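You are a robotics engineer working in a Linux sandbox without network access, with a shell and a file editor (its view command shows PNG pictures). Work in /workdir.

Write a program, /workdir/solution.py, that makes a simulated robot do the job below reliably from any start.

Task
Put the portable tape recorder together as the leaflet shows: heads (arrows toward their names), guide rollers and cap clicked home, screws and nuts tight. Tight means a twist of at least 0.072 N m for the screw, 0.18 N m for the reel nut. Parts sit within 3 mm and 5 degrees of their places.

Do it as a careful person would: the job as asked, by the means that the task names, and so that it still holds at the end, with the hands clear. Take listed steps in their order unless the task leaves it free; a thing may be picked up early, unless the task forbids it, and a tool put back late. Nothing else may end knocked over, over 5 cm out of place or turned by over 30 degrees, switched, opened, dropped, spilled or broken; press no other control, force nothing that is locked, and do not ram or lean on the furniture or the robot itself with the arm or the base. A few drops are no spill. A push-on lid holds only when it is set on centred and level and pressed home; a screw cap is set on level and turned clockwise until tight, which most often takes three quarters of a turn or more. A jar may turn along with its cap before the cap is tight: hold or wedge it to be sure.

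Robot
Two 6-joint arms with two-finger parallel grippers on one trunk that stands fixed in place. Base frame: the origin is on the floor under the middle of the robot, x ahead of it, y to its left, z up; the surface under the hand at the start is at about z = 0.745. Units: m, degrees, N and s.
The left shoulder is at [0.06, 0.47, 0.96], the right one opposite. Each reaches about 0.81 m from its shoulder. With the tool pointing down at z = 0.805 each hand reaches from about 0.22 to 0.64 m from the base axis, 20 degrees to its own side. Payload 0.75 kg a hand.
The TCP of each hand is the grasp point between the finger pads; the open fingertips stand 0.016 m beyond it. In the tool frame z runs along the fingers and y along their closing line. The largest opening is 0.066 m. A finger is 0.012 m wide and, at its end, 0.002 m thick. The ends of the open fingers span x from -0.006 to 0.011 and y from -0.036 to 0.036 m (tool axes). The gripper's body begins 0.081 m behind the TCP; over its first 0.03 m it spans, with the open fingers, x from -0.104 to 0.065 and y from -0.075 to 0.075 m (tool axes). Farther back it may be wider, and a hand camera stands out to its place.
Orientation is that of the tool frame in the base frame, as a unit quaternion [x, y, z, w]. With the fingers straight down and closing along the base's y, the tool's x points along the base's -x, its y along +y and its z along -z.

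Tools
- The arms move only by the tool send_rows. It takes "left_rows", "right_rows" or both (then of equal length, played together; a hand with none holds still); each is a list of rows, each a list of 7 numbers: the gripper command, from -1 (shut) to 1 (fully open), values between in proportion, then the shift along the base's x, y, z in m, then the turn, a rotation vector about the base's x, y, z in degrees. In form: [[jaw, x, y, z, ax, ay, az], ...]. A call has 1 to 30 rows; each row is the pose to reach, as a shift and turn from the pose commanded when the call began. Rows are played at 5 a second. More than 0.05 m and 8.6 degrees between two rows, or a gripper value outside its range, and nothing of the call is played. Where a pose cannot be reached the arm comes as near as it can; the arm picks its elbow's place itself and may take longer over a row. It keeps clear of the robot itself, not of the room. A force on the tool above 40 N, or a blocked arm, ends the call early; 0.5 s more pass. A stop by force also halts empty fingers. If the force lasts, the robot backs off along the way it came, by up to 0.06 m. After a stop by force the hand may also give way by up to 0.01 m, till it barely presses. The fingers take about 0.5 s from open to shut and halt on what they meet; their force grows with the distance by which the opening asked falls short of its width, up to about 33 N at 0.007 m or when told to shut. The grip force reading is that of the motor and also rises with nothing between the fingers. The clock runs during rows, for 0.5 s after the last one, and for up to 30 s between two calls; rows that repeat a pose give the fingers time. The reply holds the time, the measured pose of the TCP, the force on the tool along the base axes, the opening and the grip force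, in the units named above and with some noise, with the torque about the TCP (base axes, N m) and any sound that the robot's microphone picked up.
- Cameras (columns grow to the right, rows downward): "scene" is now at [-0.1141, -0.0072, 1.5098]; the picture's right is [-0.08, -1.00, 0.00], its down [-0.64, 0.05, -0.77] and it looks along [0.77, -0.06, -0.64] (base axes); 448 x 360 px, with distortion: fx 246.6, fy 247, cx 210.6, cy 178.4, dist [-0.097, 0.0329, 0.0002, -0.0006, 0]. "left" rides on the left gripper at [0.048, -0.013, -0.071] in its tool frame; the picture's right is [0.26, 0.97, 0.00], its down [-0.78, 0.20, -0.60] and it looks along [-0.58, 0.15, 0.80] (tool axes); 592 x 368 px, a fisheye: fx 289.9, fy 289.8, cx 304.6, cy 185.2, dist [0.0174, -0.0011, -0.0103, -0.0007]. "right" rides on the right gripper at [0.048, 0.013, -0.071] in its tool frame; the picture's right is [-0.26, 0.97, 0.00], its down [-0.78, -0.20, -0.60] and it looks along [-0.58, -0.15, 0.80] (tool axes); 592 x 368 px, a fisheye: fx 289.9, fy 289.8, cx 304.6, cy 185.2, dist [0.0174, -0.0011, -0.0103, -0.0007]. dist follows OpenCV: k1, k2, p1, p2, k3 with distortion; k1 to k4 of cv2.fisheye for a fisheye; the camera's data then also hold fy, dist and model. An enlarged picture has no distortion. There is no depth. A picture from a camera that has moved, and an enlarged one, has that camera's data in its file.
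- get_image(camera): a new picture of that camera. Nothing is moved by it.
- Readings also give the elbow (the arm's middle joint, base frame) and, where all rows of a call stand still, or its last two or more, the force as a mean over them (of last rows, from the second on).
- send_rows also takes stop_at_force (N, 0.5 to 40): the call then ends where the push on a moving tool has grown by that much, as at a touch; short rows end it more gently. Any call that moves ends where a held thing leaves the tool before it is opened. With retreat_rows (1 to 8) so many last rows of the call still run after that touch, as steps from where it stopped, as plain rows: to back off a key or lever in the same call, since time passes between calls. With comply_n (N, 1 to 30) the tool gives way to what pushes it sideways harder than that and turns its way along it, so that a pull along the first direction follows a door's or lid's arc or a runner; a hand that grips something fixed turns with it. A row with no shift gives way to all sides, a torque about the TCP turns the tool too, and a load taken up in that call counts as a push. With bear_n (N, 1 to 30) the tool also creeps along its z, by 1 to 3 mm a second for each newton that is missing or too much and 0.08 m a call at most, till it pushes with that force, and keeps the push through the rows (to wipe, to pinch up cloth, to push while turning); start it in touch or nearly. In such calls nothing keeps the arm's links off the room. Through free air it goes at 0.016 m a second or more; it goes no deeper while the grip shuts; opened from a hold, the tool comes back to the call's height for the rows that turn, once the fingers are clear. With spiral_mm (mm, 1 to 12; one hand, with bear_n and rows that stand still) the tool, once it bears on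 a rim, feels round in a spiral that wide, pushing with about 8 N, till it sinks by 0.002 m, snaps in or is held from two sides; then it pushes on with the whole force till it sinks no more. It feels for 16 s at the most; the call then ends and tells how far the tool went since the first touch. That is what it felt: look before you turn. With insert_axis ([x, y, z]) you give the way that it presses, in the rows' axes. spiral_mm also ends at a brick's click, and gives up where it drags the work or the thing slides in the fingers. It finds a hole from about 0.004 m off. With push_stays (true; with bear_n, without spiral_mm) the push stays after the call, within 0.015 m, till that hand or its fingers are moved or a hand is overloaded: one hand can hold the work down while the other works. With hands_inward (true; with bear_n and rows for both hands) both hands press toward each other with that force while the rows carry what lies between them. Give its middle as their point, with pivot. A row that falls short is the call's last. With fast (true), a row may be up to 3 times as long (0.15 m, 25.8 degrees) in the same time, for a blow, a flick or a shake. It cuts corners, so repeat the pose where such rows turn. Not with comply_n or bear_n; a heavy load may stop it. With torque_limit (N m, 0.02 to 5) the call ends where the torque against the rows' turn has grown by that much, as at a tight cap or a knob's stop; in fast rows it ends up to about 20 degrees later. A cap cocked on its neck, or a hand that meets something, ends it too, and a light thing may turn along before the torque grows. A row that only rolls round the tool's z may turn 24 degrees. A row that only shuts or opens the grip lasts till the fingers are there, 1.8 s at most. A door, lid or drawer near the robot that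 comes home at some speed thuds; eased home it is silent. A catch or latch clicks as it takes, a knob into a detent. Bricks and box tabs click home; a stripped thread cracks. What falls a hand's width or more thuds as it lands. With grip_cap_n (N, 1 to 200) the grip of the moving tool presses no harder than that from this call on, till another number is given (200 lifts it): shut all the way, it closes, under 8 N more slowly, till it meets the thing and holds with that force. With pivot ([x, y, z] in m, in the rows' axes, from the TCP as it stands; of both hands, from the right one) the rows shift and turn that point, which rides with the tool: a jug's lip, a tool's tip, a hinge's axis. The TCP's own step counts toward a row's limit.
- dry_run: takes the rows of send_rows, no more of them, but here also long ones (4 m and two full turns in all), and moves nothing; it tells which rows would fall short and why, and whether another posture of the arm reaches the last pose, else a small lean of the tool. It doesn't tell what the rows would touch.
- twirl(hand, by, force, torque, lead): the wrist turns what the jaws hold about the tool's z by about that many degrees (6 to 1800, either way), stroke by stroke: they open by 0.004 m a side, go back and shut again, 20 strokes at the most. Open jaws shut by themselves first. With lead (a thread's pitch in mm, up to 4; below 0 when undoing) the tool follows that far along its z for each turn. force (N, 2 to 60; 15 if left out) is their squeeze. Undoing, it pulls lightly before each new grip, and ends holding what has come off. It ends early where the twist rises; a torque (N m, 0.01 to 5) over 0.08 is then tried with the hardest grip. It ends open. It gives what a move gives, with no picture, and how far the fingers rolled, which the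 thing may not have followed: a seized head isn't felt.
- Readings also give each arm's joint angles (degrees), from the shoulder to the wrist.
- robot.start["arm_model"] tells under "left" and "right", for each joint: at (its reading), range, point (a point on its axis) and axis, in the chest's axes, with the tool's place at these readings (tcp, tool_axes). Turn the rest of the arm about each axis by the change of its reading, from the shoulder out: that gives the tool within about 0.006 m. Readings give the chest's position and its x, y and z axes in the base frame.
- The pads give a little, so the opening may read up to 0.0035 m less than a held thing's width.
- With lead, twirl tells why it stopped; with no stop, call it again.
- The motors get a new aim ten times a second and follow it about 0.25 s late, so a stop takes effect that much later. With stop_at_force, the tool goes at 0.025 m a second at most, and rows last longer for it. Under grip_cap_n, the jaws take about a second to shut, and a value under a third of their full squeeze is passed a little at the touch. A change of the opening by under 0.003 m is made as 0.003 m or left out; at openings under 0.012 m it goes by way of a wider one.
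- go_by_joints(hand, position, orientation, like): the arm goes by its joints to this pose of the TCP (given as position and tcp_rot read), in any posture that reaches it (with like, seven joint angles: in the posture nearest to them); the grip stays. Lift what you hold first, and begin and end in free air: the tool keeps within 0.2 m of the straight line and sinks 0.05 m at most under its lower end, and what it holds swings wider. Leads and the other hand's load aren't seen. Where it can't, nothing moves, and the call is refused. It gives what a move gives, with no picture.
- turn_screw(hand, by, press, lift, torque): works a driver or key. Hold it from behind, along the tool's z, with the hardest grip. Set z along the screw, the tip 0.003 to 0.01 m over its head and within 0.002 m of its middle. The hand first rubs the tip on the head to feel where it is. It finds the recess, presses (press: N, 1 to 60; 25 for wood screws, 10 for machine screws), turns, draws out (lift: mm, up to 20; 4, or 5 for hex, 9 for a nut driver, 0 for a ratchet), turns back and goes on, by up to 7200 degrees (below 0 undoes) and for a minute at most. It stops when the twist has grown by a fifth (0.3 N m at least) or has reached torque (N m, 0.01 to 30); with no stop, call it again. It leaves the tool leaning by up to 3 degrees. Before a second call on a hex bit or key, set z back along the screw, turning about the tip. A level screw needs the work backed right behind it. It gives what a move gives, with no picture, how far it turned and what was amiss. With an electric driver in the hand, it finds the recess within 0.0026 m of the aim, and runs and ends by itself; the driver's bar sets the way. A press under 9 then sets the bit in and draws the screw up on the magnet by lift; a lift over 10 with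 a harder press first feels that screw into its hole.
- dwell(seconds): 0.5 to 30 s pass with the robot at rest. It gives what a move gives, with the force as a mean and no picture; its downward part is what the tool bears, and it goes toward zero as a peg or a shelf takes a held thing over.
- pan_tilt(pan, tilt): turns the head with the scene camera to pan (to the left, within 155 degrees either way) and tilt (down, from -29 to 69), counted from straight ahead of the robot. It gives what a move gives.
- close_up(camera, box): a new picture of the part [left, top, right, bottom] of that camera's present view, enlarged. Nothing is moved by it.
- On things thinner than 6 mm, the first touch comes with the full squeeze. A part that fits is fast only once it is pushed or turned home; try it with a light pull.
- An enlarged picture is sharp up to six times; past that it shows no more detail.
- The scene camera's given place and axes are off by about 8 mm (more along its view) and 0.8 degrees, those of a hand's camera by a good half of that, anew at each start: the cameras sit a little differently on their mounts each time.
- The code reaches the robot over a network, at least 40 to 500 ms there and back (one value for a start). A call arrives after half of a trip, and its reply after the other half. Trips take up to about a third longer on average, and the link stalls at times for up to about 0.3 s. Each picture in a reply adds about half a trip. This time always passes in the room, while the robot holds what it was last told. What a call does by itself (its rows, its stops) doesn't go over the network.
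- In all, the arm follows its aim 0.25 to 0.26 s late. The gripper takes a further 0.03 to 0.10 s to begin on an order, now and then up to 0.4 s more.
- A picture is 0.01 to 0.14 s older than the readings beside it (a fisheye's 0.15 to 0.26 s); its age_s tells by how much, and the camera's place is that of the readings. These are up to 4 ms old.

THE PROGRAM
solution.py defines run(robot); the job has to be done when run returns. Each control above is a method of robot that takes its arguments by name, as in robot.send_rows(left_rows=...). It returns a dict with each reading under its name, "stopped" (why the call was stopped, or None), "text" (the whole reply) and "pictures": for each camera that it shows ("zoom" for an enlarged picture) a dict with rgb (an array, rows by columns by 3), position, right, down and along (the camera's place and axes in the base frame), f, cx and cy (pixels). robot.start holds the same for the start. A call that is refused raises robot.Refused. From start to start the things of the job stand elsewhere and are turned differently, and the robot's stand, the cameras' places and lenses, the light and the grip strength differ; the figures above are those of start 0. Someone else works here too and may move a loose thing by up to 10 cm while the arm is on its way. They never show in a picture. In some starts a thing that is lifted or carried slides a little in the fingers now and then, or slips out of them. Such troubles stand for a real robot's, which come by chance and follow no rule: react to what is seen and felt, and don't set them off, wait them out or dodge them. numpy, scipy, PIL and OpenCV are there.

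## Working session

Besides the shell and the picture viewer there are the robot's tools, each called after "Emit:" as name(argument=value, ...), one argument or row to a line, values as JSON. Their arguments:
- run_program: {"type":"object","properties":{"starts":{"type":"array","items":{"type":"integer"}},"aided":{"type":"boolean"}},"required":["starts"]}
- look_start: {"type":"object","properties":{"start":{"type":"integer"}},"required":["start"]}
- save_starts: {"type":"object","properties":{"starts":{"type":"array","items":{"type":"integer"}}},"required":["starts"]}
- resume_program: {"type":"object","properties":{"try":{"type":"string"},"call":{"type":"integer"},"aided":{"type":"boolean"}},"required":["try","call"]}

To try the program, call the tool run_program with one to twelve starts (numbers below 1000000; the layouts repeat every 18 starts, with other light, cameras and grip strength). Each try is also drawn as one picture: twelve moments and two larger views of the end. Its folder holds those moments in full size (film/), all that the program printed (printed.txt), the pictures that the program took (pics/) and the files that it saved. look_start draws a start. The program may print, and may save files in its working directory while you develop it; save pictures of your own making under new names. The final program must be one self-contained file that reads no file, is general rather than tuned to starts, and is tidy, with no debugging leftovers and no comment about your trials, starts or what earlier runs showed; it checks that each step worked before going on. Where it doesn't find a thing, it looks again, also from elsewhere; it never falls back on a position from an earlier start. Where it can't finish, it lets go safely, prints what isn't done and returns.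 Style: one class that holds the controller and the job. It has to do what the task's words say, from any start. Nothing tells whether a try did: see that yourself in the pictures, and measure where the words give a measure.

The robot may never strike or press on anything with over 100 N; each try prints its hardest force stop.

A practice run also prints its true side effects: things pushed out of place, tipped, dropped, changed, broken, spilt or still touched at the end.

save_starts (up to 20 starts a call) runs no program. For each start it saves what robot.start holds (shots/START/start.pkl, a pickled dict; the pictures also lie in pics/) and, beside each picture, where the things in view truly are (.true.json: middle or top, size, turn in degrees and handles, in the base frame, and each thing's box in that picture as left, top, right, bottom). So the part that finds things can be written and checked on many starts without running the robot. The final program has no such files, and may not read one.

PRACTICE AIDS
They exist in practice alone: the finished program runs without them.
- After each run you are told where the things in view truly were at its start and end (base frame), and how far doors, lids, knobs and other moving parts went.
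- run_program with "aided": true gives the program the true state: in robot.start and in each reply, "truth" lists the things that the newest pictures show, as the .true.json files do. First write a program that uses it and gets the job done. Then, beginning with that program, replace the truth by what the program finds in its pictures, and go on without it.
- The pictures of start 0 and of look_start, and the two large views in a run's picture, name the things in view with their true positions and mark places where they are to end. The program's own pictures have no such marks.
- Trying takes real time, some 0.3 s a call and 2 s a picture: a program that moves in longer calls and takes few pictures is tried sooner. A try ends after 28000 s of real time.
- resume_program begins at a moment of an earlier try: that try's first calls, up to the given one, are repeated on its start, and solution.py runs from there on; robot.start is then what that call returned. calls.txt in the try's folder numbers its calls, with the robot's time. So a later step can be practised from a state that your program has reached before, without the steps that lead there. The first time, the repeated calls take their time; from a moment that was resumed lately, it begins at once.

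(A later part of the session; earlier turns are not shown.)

```bash
cd /workdir; cat dev/src/a_geom.py dev/src/b_shapes.py
```

```text
"""Assembles the portable tape recorder with two arms, guided by models fitted to the cameras' pictures.

Poses are 4 x 4 matrices in metres. Shapes are written in millimetres, angles in degrees; joint angles are radians.
"""
from types import SimpleNamespace

import cv2
import numpy as np
from scipy.optimize import lsq_linear
from scipy.spatial import ConvexHull
from scipy.spatial.transform import Rotation

MM = 1e-3
TABLE = 0.745
DECK = 69.5 * MM
HANDS = ("left", "right")


# ---------------------------------------------------------------- poses

def frame(axes=np.eye(3), origin=(0, 0, 0)):
    pose = np.eye(4)
    pose[:3, :3], pose[:3, 3] = axes, origin
    return pose


def shift(x=0, y=0, z=0):
    """A translation in millimetres."""
    return frame(origin=np.array([x, y, z], float) * MM)


def turn(axis, degrees):
    """Rotations about "x", "y" or "z", one for each angle given."""
    angle = np.radians(degrees)
    i, j = {"x": (1, 2), "y": (2, 0), "z": (0, 1)}[axis]
    pose = np.broadcast_to(np.eye(4), np.shape(angle) + (4, 4)).copy()
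    pose[..., i, i] = pose[..., j, j] = np.cos(angle)
    pose[..., j, i], pose[..., i, j] = np.sin(angle), -np.sin(angle)
    return pose


def inv(pose):
    return np.linalg.inv(pose)


def carry(pose, points):
    return np.asarray(points) @ pose[:3, :3].T + pose[:3, 3]


def unit(vectors):
    vectors = np.asarray(vectors, float)
    return vectors / np.maximum(np.linalg.norm(vectors, axis=-1, keepdims=True), 1e-12)


def rotvec(axes):
    return Rotation.from_matrix(axes).as_rotvec()


def nudged(pose, step):
    """The pose after a shift and a turn (six numbers) in its own frame."""
    return pose @ frame(Rotation.from_rotvec(step[3:]).as_matrix(), step[:3])


def apart(pose, other):
    """The step that nudges one pose into the other."""
    between = inv(pose) @ other
    return np.r_[between[:3, 3], rotvec(between[:3, :3])]


def spread(millimetres, degrees):
    """The covariance of a step."""
    return np.diag(np.r_[np.ones(3) * millimetres * MM, np.radians(np.ones(3) * degrees)] ** 2)


def seen_from(pose, covariance):
    """A covariance of steps in one frame, restated in the frame in which that one has the given pose."""
    lever = np.zeros((6, 6))
    lever[:3, :3] = lever[3:, 3:] = pose[:3, :3]
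    lever[:3, 3:] = np.cross(pose[:3, 3], pose[:3, :3].T).T
    return lever @ covariance @ lever.T


def yaw_of(pose):
    return np.degrees(np.arctan2(pose[..., 1, 0], pose[..., 0, 0]))


def tilt_of(pose):
    return np.degrees(np.arccos(np.clip(pose[..., 2, 2], -1, 1)))


def wrapped(degrees, period=360):
    return (degrees + period / 2) % period - period / 2


def righted(pose):
    """The pose with its z turned straight up the shortest way."""
    axis = unit(np.cross(pose[:3, 2], (0, 0, 1))) * np.radians(tilt_of(pose))
    return frame(Rotation.from_rotvec(axis).as_matrix() @ pose[:3, :3], pose[:3, 3])


def swung(pose, centre, degrees):
    """The pose turned about the vertical through a point."""
    return frame(origin=centre) @ turn("z", degrees) @ frame(origin=-np.asarray(centre)) @ pose


def leaning(azimuth, tilt):
    """A tool that points down and leans toward the azimuth; with a positive tilt its camera is underneath."""
    return turn("z", azimuth) @ turn("y", 180 - np.asarray(tilt))


# ---------------------------------------------------------------- arms

SHOULDER = {"left": np.array([0.06, 0.47, 0.96]), "right": np.array([0.06, -0.47, 0.96])}
UPPER_ARM, FOREARM, WRIST = np.hypot(0.3, 0.06), 0.3, 0.1998
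ELBOW_SET = np.arctan2(0.06, 0.3)


def tool_at(hand, joints):
    """Forward kinematics: waist, shoulder, elbow, forearm roll, wrist pitch, wrist roll."""
    waist, shoulder, elbow, roll, pitch, spin = np.degrees(joints).T
    base = turn("z", waist)
    upper = base @ turn("y", shoulder + np.degrees(ELBOW_SET))
    fore = base @ turn("y", shoulder + elbow)
    tool = fore @ turn("z", roll) @ turn("y", pitch) @ turn("z", spin)
    links = UPPER_ARM * upper[..., :3, 2] + FOREARM * fore[..., :3, 2] + WRIST * tool[..., :3, 2]
    tool[..., :3, 3] = SHOULDER[hand] + links
    return tool


def wrist_of(hand, tool):
    return tool[..., :3, 3] - WRIST * tool[..., :3, 2] - SHOULDER[hand]


def joints_for(hand, tool):
    """Inverse kinematics with the elbow up; a pose too far away gets the stretched arm."""
    wrist = wrist_of(hand, tool)
    far = np.linalg.norm(wrist, axis=-1).clip(0.05, UPPER_ARM + FOREARM - 1e-5)
    waist = np.arctan2(wrist[..., 1], wrist[..., 0])
    slope = np.arctan2(np.hypot(wrist[..., 0], wrist[..., 1]), wrist[..., 2])
    upper = slope - np.arccos((UPPER_ARM ** 2 + far ** 2 - FOREARM ** 2) / (2 * UPPER_ARM * far))
    fore = slope + np.arccos((FOREARM ** 2 + far ** 2 - UPPER_ARM ** 2) / (2 * FOREARM * far))
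    rest = turn("y", -np.degrees(fore)) @ turn("z", -np.degrees(waist)) @ tool
    return np.stack([waist, upper - ELBOW_SET, fore - upper + ELBOW_SET, np.arctan2(rest[..., 1, 2], rest[..., 0, 2]),
                     np.arccos(rest[..., 2, 2].clip(-1, 1)), np.arctan2(rest[..., 2, 1], -rest[..., 2, 0])], -1)


def ramp(value, easy, limit):
    """A cost that grows from 0 at the easy value to 1 at the limit and is infinite past it."""
    share = np.maximum((value - easy) / (limit - easy), 0)
    return np.where(share > 1, np.inf, share ** 2)


def strain(hand, tool):
    """How awkward tool poses are for an arm; infinite where it cannot take them."""
    wrist = wrist_of(hand, tool)
    _, _, _, roll, pitch, spin = np.moveaxis(np.degrees(joints_for(hand, tool)), -1, 0)
    return (2 * ramp(np.linalg.norm(wrist, axis=-1), 0.55, 0.598) + ramp(np.hypot(wrist[..., 0], wrist[..., 1]), 0.28, 0.19)
            + ramp(wrist[..., 0], 0.1, 0.0) + ramp(abs(roll), 40, 150) + ramp(pitch, 40, 15) + ramp(pitch, 90, 106)
            + ramp(abs(spin), 60, 166) / 2)


# ---------------------------------------------------------------- shapes
# A shape is a list of pieces. A piece has edges to look for (rows of two ends, the normals of the two faces that meet
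# there, and whether the edge is sharp), or it is a convex lump that hides things, or a painted patch.

def piece(points, edges=np.zeros((0, 13)), planes=None, paint=None, facing=None):
    return [SimpleNamespace(points=points, edges=edges, planes=planes, paint=paint, facing=facing)]


def disc(radius, x=0, y=0, corners=24):
    angle = np.arange(corners) * 2 * np.pi / corners
    return np.c_[x + radius * np.cos(angle), y + radius * np.sin(angle)]


def oblong(x0, x1, y0, y1):
    return np.array([[x0, y0], [x1, y0], [x1, y1], [x0, y1]], float)


def level(outline, z):
    return np.c_[outline, np.full(len(outline), float(z))] * MM


def lump(points, paint=None):
    return piece(points, planes=np.unique(ConvexHull(points).equations.round(6), axis=0), paint=paint)


def core(radius, z0, z1, paint=None, x=0, y=0):
    """The inside of a turned body: it hides and is painted, but has no edges of its own."""
    ring = disc(radius - 0.1, x, y, 32 if radius > 20 else 16)
    return lump(np.vstack([level(ring, z0), level(ring, z1)]), paint)


def mark(outline, z, paint=None):
    """A closed line on a face that looks up."""
    ring = level(outline, z)
    up = np.tile((0., 0., 1.), (len(ring), 1))
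    return piece(ring, np.c_[ring, np.roll(ring, -1, 0), up, up, up[:, 2]], paint=paint, facing=up[0])


def loft(low, high, paint=None, rims=(True, True), creases=True):
    """The convex body between two level rings of corners that run anticlockwise."""
    next_low, next_high, one = np.roll(low, -1, 0), np.roll(high, -1, 0), np.ones((len(low), 1))
    side = unit(np.cross(next_low - low, high - low))
    before = np.roll(side, 1, 0)
    edges = [np.c_[low, high, side, before, creases & ((side * before).sum(1) < 0.8)]]
    if rims[0]:
        edges.append(np.c_[low, next_low, side, one * (0, 0, -1), one * creases])
    if rims[1]:
        edges.append(np.c_[high, next_high, side, one * (0, 0, 1), one * creases])
    body = lump(np.vstack([low, high]), paint)
    body[0].edges = np.vstack(edges)
    return body


def prism(outline, z0, z1, paint=None, **options):
    return loft(level(outline, z0), level(outline, z1), paint, **options)


def lathe(profile, x=0, y=0):
    """The edges of a turned surface. Its profile (radius, z) has the material on its left; its ends are not edges."""
    profile = np.array(profile, float)
    corners = int(np.clip(12 * np.sqrt(profile[:, 0].max()), 20, 96))
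    angle, one = (np.arange(corners) + 0.5) * 2 * np.pi / corners, np.ones((corners, 1))
    steps = unit(np.diff(profile, axis=0))
    faces = [np.c_[dz * np.cos(angle), dz * np.sin(angle), -dr * one] for dr, dz in steps]
    rings = [level(disc(radius, x, y, corners), z) for radius, z in profile]
    edges = [np.c_[rings[i], np.roll(rings[i], -1, 0), faces[i - 1], faces[i], one] for i in range(1, len(steps))]
    edges += [np.c_[rings[i], rings[i + 1], faces[i], np.roll(faces[i], 1, 0), 0 * one]
              for i in range(len(steps)) if steps[i, 1] > 0.1]
    return piece(np.vstack(rings), np.vstack(edges))


def placed(shape, pose):
    axes, moved = pose[:3, :3], []
    for old in shape:
        edges, planes = old.edges, old.planes
        edges = np.c_[carry(pose, edges[:, :3]), carry(pose, edges[:, 3:6]),
                      edges[:, 6:9] @ axes.T, edges[:, 9:12] @ axes.T, edges[:, 12]]
        if planes is not None:
            normals = planes[:, :3] @ axes.T
            planes = np.c_[normals, planes[:, 3] - normals @ pose[:3, 3]]
        moved += piece(carry(pose, old.points), edges, planes, old.paint, None if old.facing is None else axes @ old.facing)
    return moved


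def lumps(shape):
    return [each for each in shape if each.planes is not None]


def corners_of(shape):
    return np.vstack([each.points for each in lumps(shape)])


def barrel(radius, z0, z1):
    return [(0, z0), (radius - 0.8, z0), (radius, z0 + 0.8), (radius, z1 - 0.8), (radius - 0.8, z1)]


def bore(radius, top):
    return [(radius + 0.8, top), (radius, top - 0.8), (radius, top - 5)]


def pin(radius, z0, z1, x, y):
    return (lathe([(radius, z0), (radius, z1 - 1), (radius - 1, z1), (0, z1)], x, y)
            + core(radius, z0, z1 - 0.9, None, x, y))


def head_shape(paint):
    half = [(1.5, -8.7), (3.8, -8.3), (6.4, -7.2), (8.4, -5.4), (9, -3.5), (9, 8.8)]
    body = prism(np.array(half + [(-x, y) for x, y in half[::-1]]), 0, 18, paint)
    peg = lathe([(0, -8), (2.1, -8), (3.87, -6.3), (3.87, 0)]) + core(3.87, -6.4, 0, "white") + core(2.1, -7.9, -6, "white")
    return body + peg + mark([(0, -6), (5, 4), (-5, 4)], 18, "red")


def cover_shape():
    holes = mark(disc(3.15, -64), 34) + mark(disc(3.15, 64), 34)
    walls = prism(oblong(-75, -72, -16.5, 16.5), 0, 34, "dark") + prism(oblong(72, 75, -16.5, 16.5), 0, 34, "dark")
    for wall in walls:
        wall.edges = wall.edges[np.minimum(wall.edges[:, 2], wall.edges[:, 5]) < 30 * MM]
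    top = prism(oblong(-75, 75, -16.5, 16.5), 31, 34, "dark", rims=(False, True))
    back = prism(oblong(-75, 75, 14, 16.5), 0, 31, "dark", rims=(True, False))
    return top + walls + back + holes


def reel_shape():
    shape = lathe([(9, 11)] + bore(4.3, 11)) + core(63.5, 9.8, 10.1, "steel") + core(22, 0.1, 10)
    for z in (1.3, 11):
        shape += lathe([(55, z - 1.3), (63.5, z - 1.3), (63.5, z), (55, z)])
    outer, inner = np.radians(np.linspace(15.75, 104.25, 12)), np.radians(np.linspace(91.5, 28.5, 8))
    window = mark(np.r_[np.c_[np.cos(outer), np.sin(outer)] * 55, np.c_[np.cos(inner), np.sin(inner)] * 21.2], 11, "gap")
    return shape + [each for angle in (0, 120, 240) for each in placed(window, turn("z", angle))]


def guide_shape():
    profile = barrel(12.5, 0, 18)
    profile[3:3] = [(12.5, 2.1), (10.4, 2.8), (10.4, 15.2), (12.5, 15.9)]
    return (lathe(profile + bore(3.2, 18))
            + core(12.5, 0.9, 2, "white") + core(10.4, 1, 17, "white") + core(12.5, 16, 17.1, "white"))


def recorder_shape():
    """In the recorder's frame: the middle of the deck, x to the right and y to the back."""
    shape = mark(oblong(-148, 148, -103, 103), 0, "deck")
    shape += lump(np.vstack([level(oblong(-150, 150, -105, 105), z) for z in (-69.5, -2.5)]
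                            + [level(oblong(-148, 148, -103, 103), 0)]), "dark")
    shape += lump(np.vstack([level(oblong(-50, 115, -117, -105), z) for z in (-46, -22)]))
    shape += prism(oblong(-89, 53, -73, -47), 0, 8, "dark")
    for side in (-1, 1):
        shape += lathe([(3.9, 0), (3.9, 23.5), (0, 23.5)], 72 * side, 42) + core(3.9, 0, 23.4, None, 72 * side, 42)
        shape += pin(2.6, 23.5, 36.5, 72 * side, 42) + pin(2.92, 0, 17.3, 126 * side, -50)
        shape += mark(disc(2.87, 140.4 * side, 95), 0) + mark(disc(2.87, 140.4 * side, -95), 0)
    shape += pin(2.92, 0, 22, 85, -57) + pin(2.92, 0, 24, 85, -81)
    for x in (-52, -18, 16):
        shape += mark(disc(4.07, x, -60), 8)
    for x in (-82, 46):
        shape += lathe([(6.5, 8), (6.5, 30.7), (0, 30.7)], x, -60) + core(6.5, 8, 30.6, None, x, -60)
        shape += mark(disc(2.45, x, -60), 30.7)
    for x0, x1 in ((-69, -35), (-35, -1.4), (-1.4, 33)):
        shape += mark(oblong(x0, x1, -91.6, -82.1), 0)
    return shape


def finger_rings(gap, side, z, margin=0.0):
    """A finger's cross-section (mm) at a height z of the tool frame; its tip is at z = 16."""
    back = 16 - z
    inner, outer = gap / 2 + 0.094 * back - margin, gap / 2 + 1.57 + 0.443 * back + margin
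    return oblong(-2.08 - 0.358 * back - margin, 7.9 + 0.19 * back + margin, *sorted((side * inner, side * outer)))


def fingers_shape(gap, length=38, margin=0.0):
    return [each for side in (-1, 1) for each in loft(
        level(finger_rings(gap, side, 16 - length, margin), 16 - length),
        level(finger_rings(gap, side, 16, margin), 16 + margin), rims=(False, True), creases=False)]


def hand_points(gap):
    """Points all over the hand in the tool frame: those near the fingertips, and the rest."""
    def rim(ring, z, count):
        return np.vstack([level(np.linspace(a, b, count, endpoint=False), z) for a, b in zip(ring, np.roll(ring, -1, 0))])

    tips = [rim(finger_rings(gap, side, z), z, 2 + (z < 10)) for side in (-1, 1) for z in (16, 12, 8, 3, -3, -10)]
    rest = [rim(finger_rings(gap, side, z), z, 3) for side in (-1, 1) for z in (-20, -32, -44, -56)]
    rest += [rim(oblong(-20, 20, -75, 75), z, 8) for z in (-81, -100)]
    rest += [rim(oblong(46, 65, -22, 22), z, 3) for z in (-73, -92)]
    rest += [rim(oblong(x - 10, x, -22, 22), z, 3) for x, z in ((-95, -96), (-75, -104), (-55, -113), (-104, -117))]
    rest += [rim(oblong(-32, 32, -32, 32), z, 2) for z in (-130, -170, -210)]
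    return np.vstack(tips), np.vstack(rest)


# ---------------------------------------------------------------- parts
# A part's frame lies on its axis, with z up as it is fitted. The fingers take it across `width` at the height `grip`
# and may reach `room` past that. It leads with its end at `lead`, and is the same after a turn by `period`.

def kind(shape, width=0, grip=0, room=6, period=10, lead=0, rests=(0,), sides=(0,), offset=0, scale=None):
    corners = corners_of(shape)
    middle = np.array([0, 0, (corners[:, 2].min() + corners[:, 2].max()) / 2])
    rests = [turn("y", tilt) @ turn("z", side) @ frame(origin=-middle)
             for tilt in rests for side in ((0, 180) if tilt == 90 and period == 360 else (0,))]
    rests = [frame(origin=(0, 0, -carry(rest, corners)[:, 2].min())) @ rest for rest in rests]
    radius = np.linalg.norm(corners - middle, axis=1).max()
    holds = np.array([turn("z", side) @ shift(0, offset, grip) @ turn("z", flip) for side in sides for flip in (0, 180)])
    return SimpleNamespace(shape=shape, width=width, grip=grip, room=room, period=period, lead=lead, rests=rests,
                           holds=holds, middle=middle, radius=radius, scale=scale or radius / MM)


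HEAD = dict(width=18, grip=10, room=7, period=360, lead=-8, rests=(90, 180), sides=(0, 90))
KINDS = {
    "erase head": kind(head_shape("dark"), **HEAD),
    "record head": kind(head_shape("silver"), **HEAD),
    "playback head": kind(head_shape("gold"), **HEAD),
    "head cover": kind(cover_shape(), 33, 32, 6, 360, scale=35),
    "screw": kind(lathe([(0, 0), (1.65, 0), (2.5, 0.85), (2.5, 15), (4.5, 15), (4.5, 19.5), (4, 20), (0, 20)])
                  + core(2.5, 0.3, 15, "steel") + core(4.5, 15, 19.6, "steel"), 9, 17.5, 3.8, rests=(81, 180), scale=7),
    "capstan sleeve": kind(lathe(barrel(7, 0, 20) + bore(3.3, 20)) + core(7, 0.5, 19.1, "gold")
                           + mark(disc(3.3), 19.2, "dark"), 14, 14, 6, rests=(0, 90)),
    "pinch roller": kind(lathe(barrel(14, 1, 15) + [(7.5, 15), (7.5, 15.2), (6.7, 16)] + bore(3.3, 16))
                         + core(14, 1.5, 14.3, "dark") + core(7.5, 0, 15.1) + mark(disc(7.5), 15.2, "gold")
                         + mark(disc(3.3), 15.2, "dark"), 28, 10, 7, rests=(0, 90)),
    "roller cap": kind(lathe(barrel(9, 0, 12) + [(0, 12)]) + core(9, 0.5, 11.3, "blue"), 18, 8, 6, rests=(0, 90, 180)),
    "guide roller": kind(guide_shape(), 25, 14, 7, rests=(0, 90)),
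    "reel table": kind(lathe(barrel(27, 0, 14) + bore(4.3, 14)) + core(27, 0.5, 13.1, "dark"), 54, 9, 7),
    "empty reel": kind(reel_shape(), 8.5, 9, 7, 120, sides=(-30,), offset=59.25),
    "reel nut": kind(lathe([(0, 5), (13.1, 5), (13.1, 15), (3.27, 15), (3.27, 10)]) + core(13.1, 5, 14.8, "red")
                     + core(7, 0, 5, "red"), 26.5, 10.5, 7, rests=(0, 90, 180)),
}
CLUTTER = {
    "block": kind(prism(oblong(-100, 100, -18, 18), 0, 10, "gold"), period=180, scale=35),
    "screwdriver": kind(placed(core(15, 75, 90, "red") + core(16, 15, 75, "dark") + core(14, -10, 15, "red")
                               + core(3, -115, -10, "steel"), turn("y", 90)), period=360, scale=30),
}
RECORDER = kind(recorder_shape(), period=360, scale=120)


def seat(name, x, y, z, mouth, task):
    """A part's place in the recorder's frame, and the height at which it meets its pin or hole."""
    return SimpleNamespace(name=name, pose=shift(x, y, z), mouth=mouth, task=task)


LEAFLET = [
    seat("erase head", -52, -60, 8, 8, "click"), seat("record head", -18, -60, 8, 8, "click"),
    seat("playback head", 16, -60, 8, 8, "click"), seat("head cover", -18, -60, 0, 31, "set"),
    seat("screw", -82, -60, 19, 34, "screw"), seat("screw", 46, -60, 19, 34, "screw"),
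    seat("capstan sleeve", 85, -57, 0, 22, "set"), seat("pinch roller", 85, -81, 0, 24, "set"),
    seat("roller cap", 85, -81, 16, 24, "click"),
    seat("guide roller", -126, -50, 0, 17.3, "click"), seat("guide roller", 126, -50, 0, 17.3, "click"),
    seat("reel table", -72, 42, 0, 36.5, "set"), seat("reel table", 72, 42, 0, 36.5, "set"),
    seat("empty reel", -72, 42, 14, 36.5, "set"), seat("empty reel", 72, 42, 14, 36.5, "set"),
    seat("reel nut", -72, 42, 25, 36.5, "screw"), seat("reel nut", 72, 42, 25, 36.5, "screw"),
]
```

```bash
cd /workdir; cat dev/src/c_vision.py
```

```text
# ---------------------------------------------------------------- fitting shapes to edges
# A view is a pinhole picture with the camera's pose, and with screens: shapes in the world that hide things from it.

def make_view(picture, pose, screens=()):
    return SimpleNamespace(rgb=picture["rgb"], f=picture["f"], centre=np.array([picture["cx"], picture["cy"]]),
                           size=np.array(picture["rgb"].shape[1::-1]), pose=pose, screens=list(screens), maps={})


def camera_pose(picture):
    u, _, v = np.linalg.svd(np.array([picture["right"], picture["down"], picture["along"]], float).T)
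    return frame(u @ v, picture["position"])


def project(view, points):
    """Pixels of points in the camera's frame."""
    return points[..., :2] / np.maximum(points[..., 2:], 1e-3) * view.f + view.centre


def pixels(view, points):
    """Pixels of points in the world."""
    return project(view, carry(inv(view.pose), points))


def ground(view, pixel, height):
    """Where the rays through pixels meet a level plane."""
    flat = (np.asarray(pixel, float) - view.centre) / view.f
    ray = np.concatenate([flat, np.ones_like(flat[..., :1])], -1) @ view.pose[:3, :3].T
    return view.pose[:3, 3] + ray * (height - view.pose[2, 3]) / np.minimum(ray[..., 2:], -1e-3)


def hidden(points, eye, shape):
    gone, rays = np.zeros(len(points), bool), points - eye
    length = np.linalg.norm(rays, axis=1)
    for body in lumps(shape):
        middle = body.points.mean(0)
        miss = (middle - eye) @ (middle - eye) - (rays @ (middle - eye) / length) ** 2
        near = np.flatnonzero(~gone & (miss < ((body.points - middle) ** 2).sum(1).max()))
        if len(near):
            rate = rays[near] @ body.planes[:, :3].T
            share = -(body.planes[:, 3] + 1.5e-4 + body.planes[:, :3] @ eye) / np.where(abs(rate) < 1e-12, 1e-12, rate)
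            gone[near] = np.where(rate < 0, share, 0).max(1) < np.where(rate >= 0, share, 1).min(1).clip(max=1)
    return gone


def outline(view, shape, pose, step=5, most=500):
    """Evenly spaced points on a shape's visible edges and their directions, in the shape's frame."""
    edges, local = np.vstack([each.edges for each in shape]), inv(view.pose) @ pose
    eye = inv(local)[:3, 3]
    first, second = (((eye - edges[:, :3]) * edges[:, i:i + 3]).sum(1) > 0 for i in (6, 9))
    edges = edges[np.where(edges[:, 12] > 0, first | second, first != second)]
    run = edges[:, 3:6] - edges[:, :3]
    cuts = np.ceil(np.linalg.norm(run, axis=1) / (4 * MM)).astype(int).clip(1)
    edge = np.repeat(np.arange(len(edges)), cuts)
    run = (run / cuts[:, None])[edge]
    start = edges[edge, :3] + run * (np.arange(len(edge)) - np.repeat(np.cumsum(cuts) - cuts, cuts))[:, None]
    ends = carry(local, start), carry(local, start + run)
    a, b = (project(view, end) for end in ends)
    shown = (np.minimum(ends[0][:, 2], ends[1][:, 2]) > 0.015) & (abs(a + b - view.size) < view.size + 40).all(1)
    length = np.linalg.norm(b - a, axis=1) * shown
    total = np.cumsum(length)
    if length.sum() < step:
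        return np.zeros((0, 3)), np.zeros((0, 3))
    step = max(step, total[-1] / most)
    marks = np.arange(step / 2, total[-1], step)
    at = np.searchsorted(total, marks)
    points = start[at] + run[at] * (1 - (total[at] - marks) / length[at])[:, None]
    seen = (abs(2 * project(view, carry(local, points)) - view.size) < view.size - 8).all(1)
    seen[seen] = ~hidden(points[seen], eye, shape)
    seen[seen] = ~hidden(carry(pose, points[seen]), view.pose[:3, 3], view.screens)
    return points[seen], unit(run[at][seen])


def tones(view):
    if "tones" not in view.maps:
        view.maps["tones"] = cv2.GaussianBlur(np.sqrt(view.rgb.astype(np.float32) + 6) * 12, (0, 0), 0.8)
    return view.maps["tones"]


def across(view, local, points, directions):
    """The pixels of edge points and the edges' normals in the picture."""
    spots = project(view, carry(local, points))
    along = unit(project(view, carry(local, points + 1e-4 * directions)) - spots)
    return spots, np.c_[-along[:, 1], along[:, 0]]


def slopes(view, local, points, normals):
    """How far (px) each point moves along its normal for a step of the shape."""
    seen = carry(local, points)
    gain = np.c_[normals, -(normals * seen[:, :2]).sum(1) / seen[:, 2]] * (view.f / seen[:, 2:]) @ local[:3, :3]
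    return np.c_[gain, np.cross(points, gain)]


def probe(view, spots, normals, reach):
    """The strongest edges along each normal: their offsets (px) and strengths (0 to 1)."""
    steps, along, profiles = np.arange(-reach - 2, reach + 3, dtype=np.float32), normals[:, ::-1] * (1, -1), []
    for aside in (-2, 0, 2):
        grid = ((spots + aside * along)[:, None] + steps[:, None] * normals[:, None]).astype(np.float32)
        profiles.append(cv2.remap(tones(view), grid, None, cv2.INTER_LINEAR, borderMode=cv2.BORDER_REPLICATE))
    mean = sum(profiles) / 3
    rise = np.sqrt(((mean[:, 2:] - mean[:, :-2]) ** 2).mean(2)) / 2
    skew = np.sqrt(((profiles[2] - profiles[0])[:, 2:-2] ** 2).mean(2)) / 4
    before, here, after = rise[:, :-2], rise[:, 1:-1], rise[:, 2:]
    offsets = steps[2:-2] + (0.5 * (before - after) / np.minimum(before - 2 * here + after, -1e-6)).clip(-1, 1)
    strength = np.maximum(here - 1.5 * skew - 0.4, 0) * ((here > before) & (here >= after))
    best = np.argsort(-strength, 1)[:, :6]
    return np.take_along_axis(offsets, best, 1), np.take_along_axis(strength / (strength + 2), best, 1)


def refine(view, shape, pose, prior, trust, reaches):
    """Pulls a shape's edges onto the picture's. Its score is the share of them that the picture bears out."""
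    for reach in reaches:
        points, directions = outline(view, shape, pose, 4)
        if len(points) < 8:
            return SimpleNamespace(pose=pose, score=0.0, information=np.zeros((6, 6)), points=0)
        local = inv(view.pose) @ pose
        spots, normals = across(view, local, points, directions)
        offsets, strength = probe(view, spots, normals, reach)
        gain, step, home = slopes(view, local, points, normals), np.zeros(6), apart(pose, prior)
        rows = np.arange(len(points))
        for blur in np.geomspace(reach * 0.6, max(reach * 0.15, 0.8), 7):
            miss = offsets - (gain @ step)[:, None]
            likely = strength * np.exp(-0.5 * (miss / blur) ** 2)
            best = likely.argmax(1)
            weight = likely[rows, best] / (likely[rows, best] + 0.15) / max(blur, 1.5) ** 2 / 2
            information = gain.T @ (gain * weight[:, None])
            step = step + np.linalg.solve(information + trust, gain.T @ (weight * miss[rows, best]) + trust @ (home - step))
        pose = nudged(pose, step)
    support = np.minimum(strength / 0.4, 1) * np.exp(-0.5 * ((offsets - (gain @ step)[:, None]) / 1.3) ** 2)
    return SimpleNamespace(pose=pose, score=support.max(1).mean(), information=information, points=len(points))


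def edge_distances(view):
    """For eight directions, each half-size pixel's distance (px) from the nearest edge of that direction."""
    if "distances" not in view.maps:
        small = cv2.resize(tones(view), None, fx=0.5, fy=0.5, interpolation=cv2.INTER_AREA)
        gx, gy = cv2.Sobel(small, cv2.CV_32F, 1, 0), cv2.Sobel(small, cv2.CV_32F, 0, 1)
        channel = (gx * gx + gy * gy).argmax(2)[..., None]
        gx, gy = (np.take_along_axis(g, channel, 2)[..., 0] for g in (gx, gy))
        edges = cv2.Canny((gx * 4).astype(np.int16), (gy * 4).astype(np.int16), 45, 90, L2gradient=True) > 0
        sector = np.arctan2(gy, gx) * 8 / np.pi
        view.maps["distances"] = 2 * np.stack([
            cv2.distanceTransform(np.uint8(~edges | (abs(wrapped(sector - k, 8)) > 0.9)), cv2.DIST_L2, 3).clip(max=999)
            for k in range(8)])
    return view.maps["distances"]


def seek(view, shape, pose, covariance, keep):
    """A few likely poses around a guess, by a random search that matches the directions of edges."""
    points, directions = outline(view, shape, pose, 4, 160)
    if len(points) < 8:
        return []
    local, distances, chance = inv(view.pose) @ pose, edge_distances(view), np.random.default_rng(0)
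    spots, normals = across(view, local, points, directions)
    sector = np.round(np.arctan2(normals[:, 1], normals[:, 0]) * 8 / np.pi).astype(int) % 8
    root = np.linalg.cholesky(covariance + 1e-14 * np.eye(6))
    gain = np.vstack([slopes(view, local, points, np.tile(axis, (len(points), 1))) @ root for axis in np.eye(2)])
    sway, modes = np.linalg.eigh(gain.T @ gain / len(points))
    root, sway = root @ modes, np.sqrt(np.maximum(sway, 1e-9))

    def misfit(draws, cap):
        steps = draws @ root.T
        axes = local[:3, :3] @ Rotation.from_rotvec(steps[:, 3:]).as_matrix()
        moved = points.astype(np.float32) @ axes.transpose(0, 2, 1).astype(np.float32)
        cell = ((project(view, moved + carry(local, steps[:, None, :3])) + 0.5) / 2).astype(np.int32)
        inside = cell.clip(0, (distances.shape[2] - 1, distances.shape[1] - 1))
        miss = np.minimum(distances[sector, inside[..., 1], inside[..., 0]] / cap, 1)
        return np.where((cell == inside).all(2), miss, 0.8).mean(1) + 0.004 * (draws ** 2).sum(1)

    cap = np.clip(sway.max() / 2, 3, max(0.3 * np.sqrt(spots.var(0).sum()), 4))
    draws = chance.standard_normal((1000 * keep, 6)) * np.where(sway > 0.7 * cap, 1.3, 0.4)
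    for count in (24, 10, keep):
        best = []
        for draw in draws[np.argsort(misfit(draws, cap))[:400]]:
            if len(best) < count and all(np.linalg.norm((draw - other) * sway) > 0.7 * cap for other in best):
                best.append(draw)
        jog = chance.standard_normal((60 * len(best), 6)) * np.minimum(0.3 * cap / sway, 0.7)
        jog[::60] = 0
        draws, cap = np.repeat(best, 60, 0) + jog, max(0.6 * cap, 3)
    return [nudged(pose, root @ draw) for draw in best]


def fit(view, shape, guess, covariance, keep=4):
    """The pose of a shape near a guess whose uncertainty is given in the shape's own frame."""
    trust = np.linalg.inv(covariance + 1e-12 * np.eye(6))
    starts = [guess] + (seek(view, shape, guess, covariance, keep) if keep else [])
    trials = [refine(view, shape, start, guess, trust, (9, 4)) for start in starts]
    steps = [apart(guess, trial.pose) for trial in trials]
    best = np.argmax([trial.score - 0.004 * step @ trust @ step for trial, step in zip(trials, steps)])
    return refine(view, shape, trials[best].pose, guess, trust, (4, 3))


# ---------------------------------------------------------------- finding things by their colours

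def sigmoid(x):
    return 0.5 + 0.5 * np.tanh(x / 2)


def tints(view):
    """Each pixel's lightness, redness and blueness, on a log scale."""
    logs = np.log(cv2.GaussianBlur(view.rgb.astype(np.float32), (0, 0), 1) + 6)
    return np.dstack([logs.mean(2), logs[..., 0] - logs[..., 1], logs[..., 2] - logs[..., 1]])


def mat_tint(view):
    """The tint of the green mat, which all other colours are measured against."""
    tint = tints(view)[::4, ::4].reshape(-1, 3)
    green = tint[(tint[:, 1] < -0.02) & (tint[:, 2] < 0.08) & (tint[:, 1] + tint[:, 2] < -0.15) & (tint[:, 0] > 3.7)]
    return np.median(green if len(green) else tint, 0)


def add_paints(view, mat):
    """Gives the view a map (0 to 1) of how well each pixel agrees with each paint."""
    tint = tints(view) - mat.astype(np.float32)
    bare = np.float32((np.hypot(tint[..., 1], tint[..., 2]) < 0.07) & (abs(tint[..., 0]) < 0.6))[..., None]
    small = cv2.resize(np.dstack([tint * bare, bare]), None, fx=1 / 8, fy=1 / 8, interpolation=cv2.INTER_AREA)
    around = cv2.resize(cv2.GaussianBlur(small, (0, 0), 6), tuple(view.size))
    light, red, blue = np.moveaxis(tint - around[..., :3] / (around[..., 3:] + 0.03), 2, 0)
    green = np.exp(-(np.hypot(red, blue) / 0.08) ** 2)
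    grey = np.exp(-(np.hypot(red - 0.15, blue - 0.17) / 0.22) ** 4) * (1 - green)
    dim, bright = sigmoid((-0.3 - light) / 0.12), sigmoid((light - 0.3) / 0.1)
    yellow = sigmoid((red - blue - 0.3) / 0.06) * sigmoid((-blue - 0.4 * red + 0.05) / 0.06)
    paints = {
        "mat": green, "gap": np.maximum(green, 0.5), "white": grey * bright, "deck": grey * (1 - dim),
        "dark": np.maximum(grey * (0.45 + 0.55 * dim) * (1 - 0.7 * bright), 0.6 * dim * green),
        "steel": np.maximum(grey, 0.3 * green), "silver": np.maximum(grey * (1 - 0.7 * dim), 0.4 * green),
        "gold": np.maximum(yellow, 0.4 * grey * bright), "red": sigmoid((red - 0.45) / 0.07) * (1 - yellow),
        "blue": sigmoid((blue - red - 0.45) / 0.08)}
    covered = np.zeros(green.shape, np.uint8)
    for body in lumps(view.screens):
        cv2.fillConvexPoly(covered, cv2.convexHull(np.int32(pixels(view, body.points).clip(-9999, 9999))), 1)
    view.paints = {name: np.where(covered, 0.45, paint).astype(np.float32) for name, paint in paints.items()}
    view.light = light


def stencils(view, shape, pose, corner, zoom, size):
    """The masks of a shape's paints in a patch of the picture, and of the bare mat around it."""
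    local, names, labels = inv(view.pose) @ pose, ["mat"], np.zeros((size, size), np.uint8)
    eye = inv(local)[:3, 3]
    bodies = sorted(lumps(shape), key=lambda body: -np.linalg.norm(body.points.mean(0) - eye))
    patches = [each for each in shape if each.facing is not None and each.facing @ (eye - each.points[0]) > 0]
    on_top = [body for body in bodies if patches and body.points[:, 2].min() >= patches[0].points[0, 2] - 1e-6]
    for each in bodies + patches + on_top:
        if each.paint:
            names += [each.paint] * (each.paint not in names)
            spots = np.int32((project(view, carry(local, each.points)) - corner) * zoom * 16)
            cv2.fillPoly(labels, [cv2.convexHull(spots) if each.facing is None else spots], names.index(each.paint), shift=4)
    masks = {name: labels == i for i, name in enumerate(names)}
    masks["mat"] &= cv2.dilate(labels, cv2.getStructuringElement(cv2.MORPH_ELLIPSE, (7, 7))) > 0
    weights = {name: mask.sum() ** 0.7 for name, mask in masks.items() if mask.any()}
    total = sum(weights.values())
    return {name: np.float32(masks[name] * (weight / total / masks[name].sum())) for name, weight in weights.items()}


def match(view, thing, poses, reach):
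    """Slides each of some poses with one middle over the level within reach (m): the best colour score and pose of each."""
    middle = carry(poses[0], thing.middle)
    depth = carry(inv(view.pose), middle)[2]
    zoom = min(18 * depth / (view.f * thing.radius) * max(1, thing.radius / 0.04) ** 0.5, 1)
    half = int(1.35 * thing.radius * view.f / depth * zoom) + 5
    slide = int(np.ceil(reach * view.f / depth * zoom))
    corner, side = pixels(view, middle) - half / zoom, 2 * (half + slide) + 1
    warp = np.c_[zoom * np.eye(2), slide - zoom * corner]
    patches, found = {}, []
    for pose in poses:
        score = 0
        for name, stencil in stencils(view, thing.shape, pose, corner, zoom, 2 * half + 1).items():
            if name not in patches:
                patches[name] = cv2.warpAffine(view.paints[name], warp, (side, side), borderValue=0.3)
            score = score + cv2.matchTemplate(patches[name], stencil, cv2.TM_CCORR)
        _, best, _, at = cv2.minMaxLoc(np.float32(np.atleast_2d(score)))
        there = ground(view, pixels(view, middle) + (np.array(at) - slide) / zoom, middle[2])
        found.append((best, frame(origin=there - middle) @ pose))
    return found


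def find(view, thing, place, reach, doubt, keep=0):
    """The best account of a thing resting within reach of a place, whichever way it lies; doubt is in mm and degrees."""
    found = []
    for rest in thing.rests:
        round_view = thing.period < 90 and abs(rest[2, 2]) > 0.9
        yaws = [0] if round_view else np.arange(0, 360 if thing.period < 90 else thing.period, 15 if thing.radius < 0.07 else 6)
        odd = 0.06 * (rest is not thing.rests[0] and abs(rest[2, 2] - thing.rests[0][2, 2]) > 0.1)
        found += [(score - odd, odd, pose) for score, pose in match(view, thing, frame(origin=place) @ turn("z", yaws) @ rest, reach)]
    found.sort(key=lambda each: -each[0])
    results = []
    for score, odd, pose in found[:5]:
        if score > found[0][0] - 0.08:
            middle = frame(origin=carry(pose, thing.middle))
            result = fit(view, thing.shape, pose, seen_from(inv(pose) @ middle, spread(*doubt)), keep)
            result.colour = match(view, thing, [result.pose], 0)[0][0] - odd
            results.append(result)
    return max(results, key=lambda result: result.colour + 0.6 * result.score)


def candidates(view, thing, height, allowed, count):
    """Places on a level where a blob of a thing's size and main paint stands out."""
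    paint = view.paints[max(lumps(thing.shape), key=lambda body: bool(body.paint) * np.ptp(body.points, axis=0).sum()).paint
                        if thing is not RECORDER else "deck"]
    size = thing.scale * MM * view.f / np.linalg.norm(ground(view, view.size / 2, height) - view.pose[:3, 3])
    zoom = min(6 / size, 1)
    small = cv2.resize(paint * allowed, None, fx=zoom, fy=zoom, interpolation=cv2.INTER_AREA)
    whole = cv2.resize(paint, None, fx=zoom, fy=zoom, interpolation=cv2.INTER_AREA)
    contrast = cv2.GaussianBlur(small, (0, 0), 0.5 * size * zoom) - cv2.GaussianBlur(whole, (0, 0), 1.3 * size * zoom)
    places = []
    for _ in range(count):
        _, peak, _, at = cv2.minMaxLoc(contrast)
        if peak > 0.03:
            cv2.circle(contrast, at, int(1.5 * size * zoom), 0, -1)
            places.append(np.r_[ground(view, (np.array(at) + 0.5) / zoom, height + thing.rests[0][2, 3] + 5 * MM)[:2], height])
    return places


def silhouette(view, shape, pose, margin=2):
    mask = np.zeros(view.size[::-1], np.uint8)
    for body in lumps(shape):
        cv2.fillConvexPoly(mask, cv2.convexHull(np.int32(pixels(view, carry(pose, body.points)))), 1)
    return cv2.dilate(mask, np.ones((2 * margin + 1,) * 2, np.uint8)) > 0


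def stitch(tiles, f=1200):
    """One picture from enlargements that a resting camera took."""
    corners = np.array([(np.array([(0, 0), tile["rgb"].shape[1::-1]]) - (tile["cx"], tile["cy"])) * f / tile["f"] for tile in tiles])
    low, size = corners[:, 0].min(0), np.ptp(corners, axis=(0, 1)).astype(int)
    total = np.zeros((size[1], size[0], 4), np.float32)
    for tile, corner in zip(tiles, corners[:, 0]):
        weight = np.minimum.outer(*(np.minimum(np.arange(n), np.arange(n)[::-1]) for n in tile["rgb"].shape[:2]))
        weight = weight.clip(0.01, 20)[..., None]
        layer = np.dstack([tile["rgb"] * weight, weight]).astype(np.float32)
        total += cv2.warpAffine(layer, np.c_[np.eye(2) * f / tile["f"], corner - low], tuple(size))
    return dict(tiles[0], rgb=np.uint8(total[..., :3] / total[..., 3:].clip(1e-6)), f=f, cx=-low[0], cy=-low[1])


def table_mask(view):
    """The pixels of the table top, with what lies on it."""
    bare = cv2.morphologyEx(np.uint8((view.paints["mat"] > 0.5) & (view.light > -0.6)), cv2.MORPH_OPEN, np.ones((9, 9), np.uint8))
    _, labels, stats, _ = cv2.connectedComponentsWithStats(bare)
    areas = stats[1:, cv2.CC_STAT_AREA]
    large = np.isin(labels, 1 + np.flatnonzero(areas > 0.1 * areas.max()))
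    return cv2.fillConvexPoly(np.zeros_like(bare), cv2.convexHull(cv2.findNonZero(np.uint8(large))), 1) > 0


def find_recorder(view):
    places = candidates(view, RECORDER, TABLE, table_mask(view), 3)
    found = [find(view, RECORDER, place, 0.12, (8, 2), 4) for place in places]
    return max(found, key=lambda result: result.colour + result.score, default=None)


def find_things(view, wanted, height, allowed):
    """The likeliest poses for a list of kinds' names, large things first, with no two in the same place."""
    things, allowed, taken = {**KINDS, **CLUTTER}, allowed.copy(), []
    for large in (True, False):
        options = []
        for name in sorted(set(wanted)):
            thing = things[name]
            if (thing.radius > 0.025) == large:
                for place in candidates(view, thing, height, allowed, wanted.count(name) + (3 if large else 6)):
                    result = find(view, thing, place, 0.8 * thing.radius, (2, (0.7, 0.7, 6)))
                    options.append((result.colour + 0.4 * result.score, name, result))
        for merit, name, result in sorted(options, key=lambda option: -option[0]):
            mask = silhouette(view, things[name].shape, result.pose)
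            missing = wanted.count(name) > sum(other == name for other, _ in taken)
            if missing and merit > 0.68 and mask.any() and allowed[mask].mean() > 0.6:
                taken.append((name, result))
                allowed &= ~mask
    return taken, allowed
```

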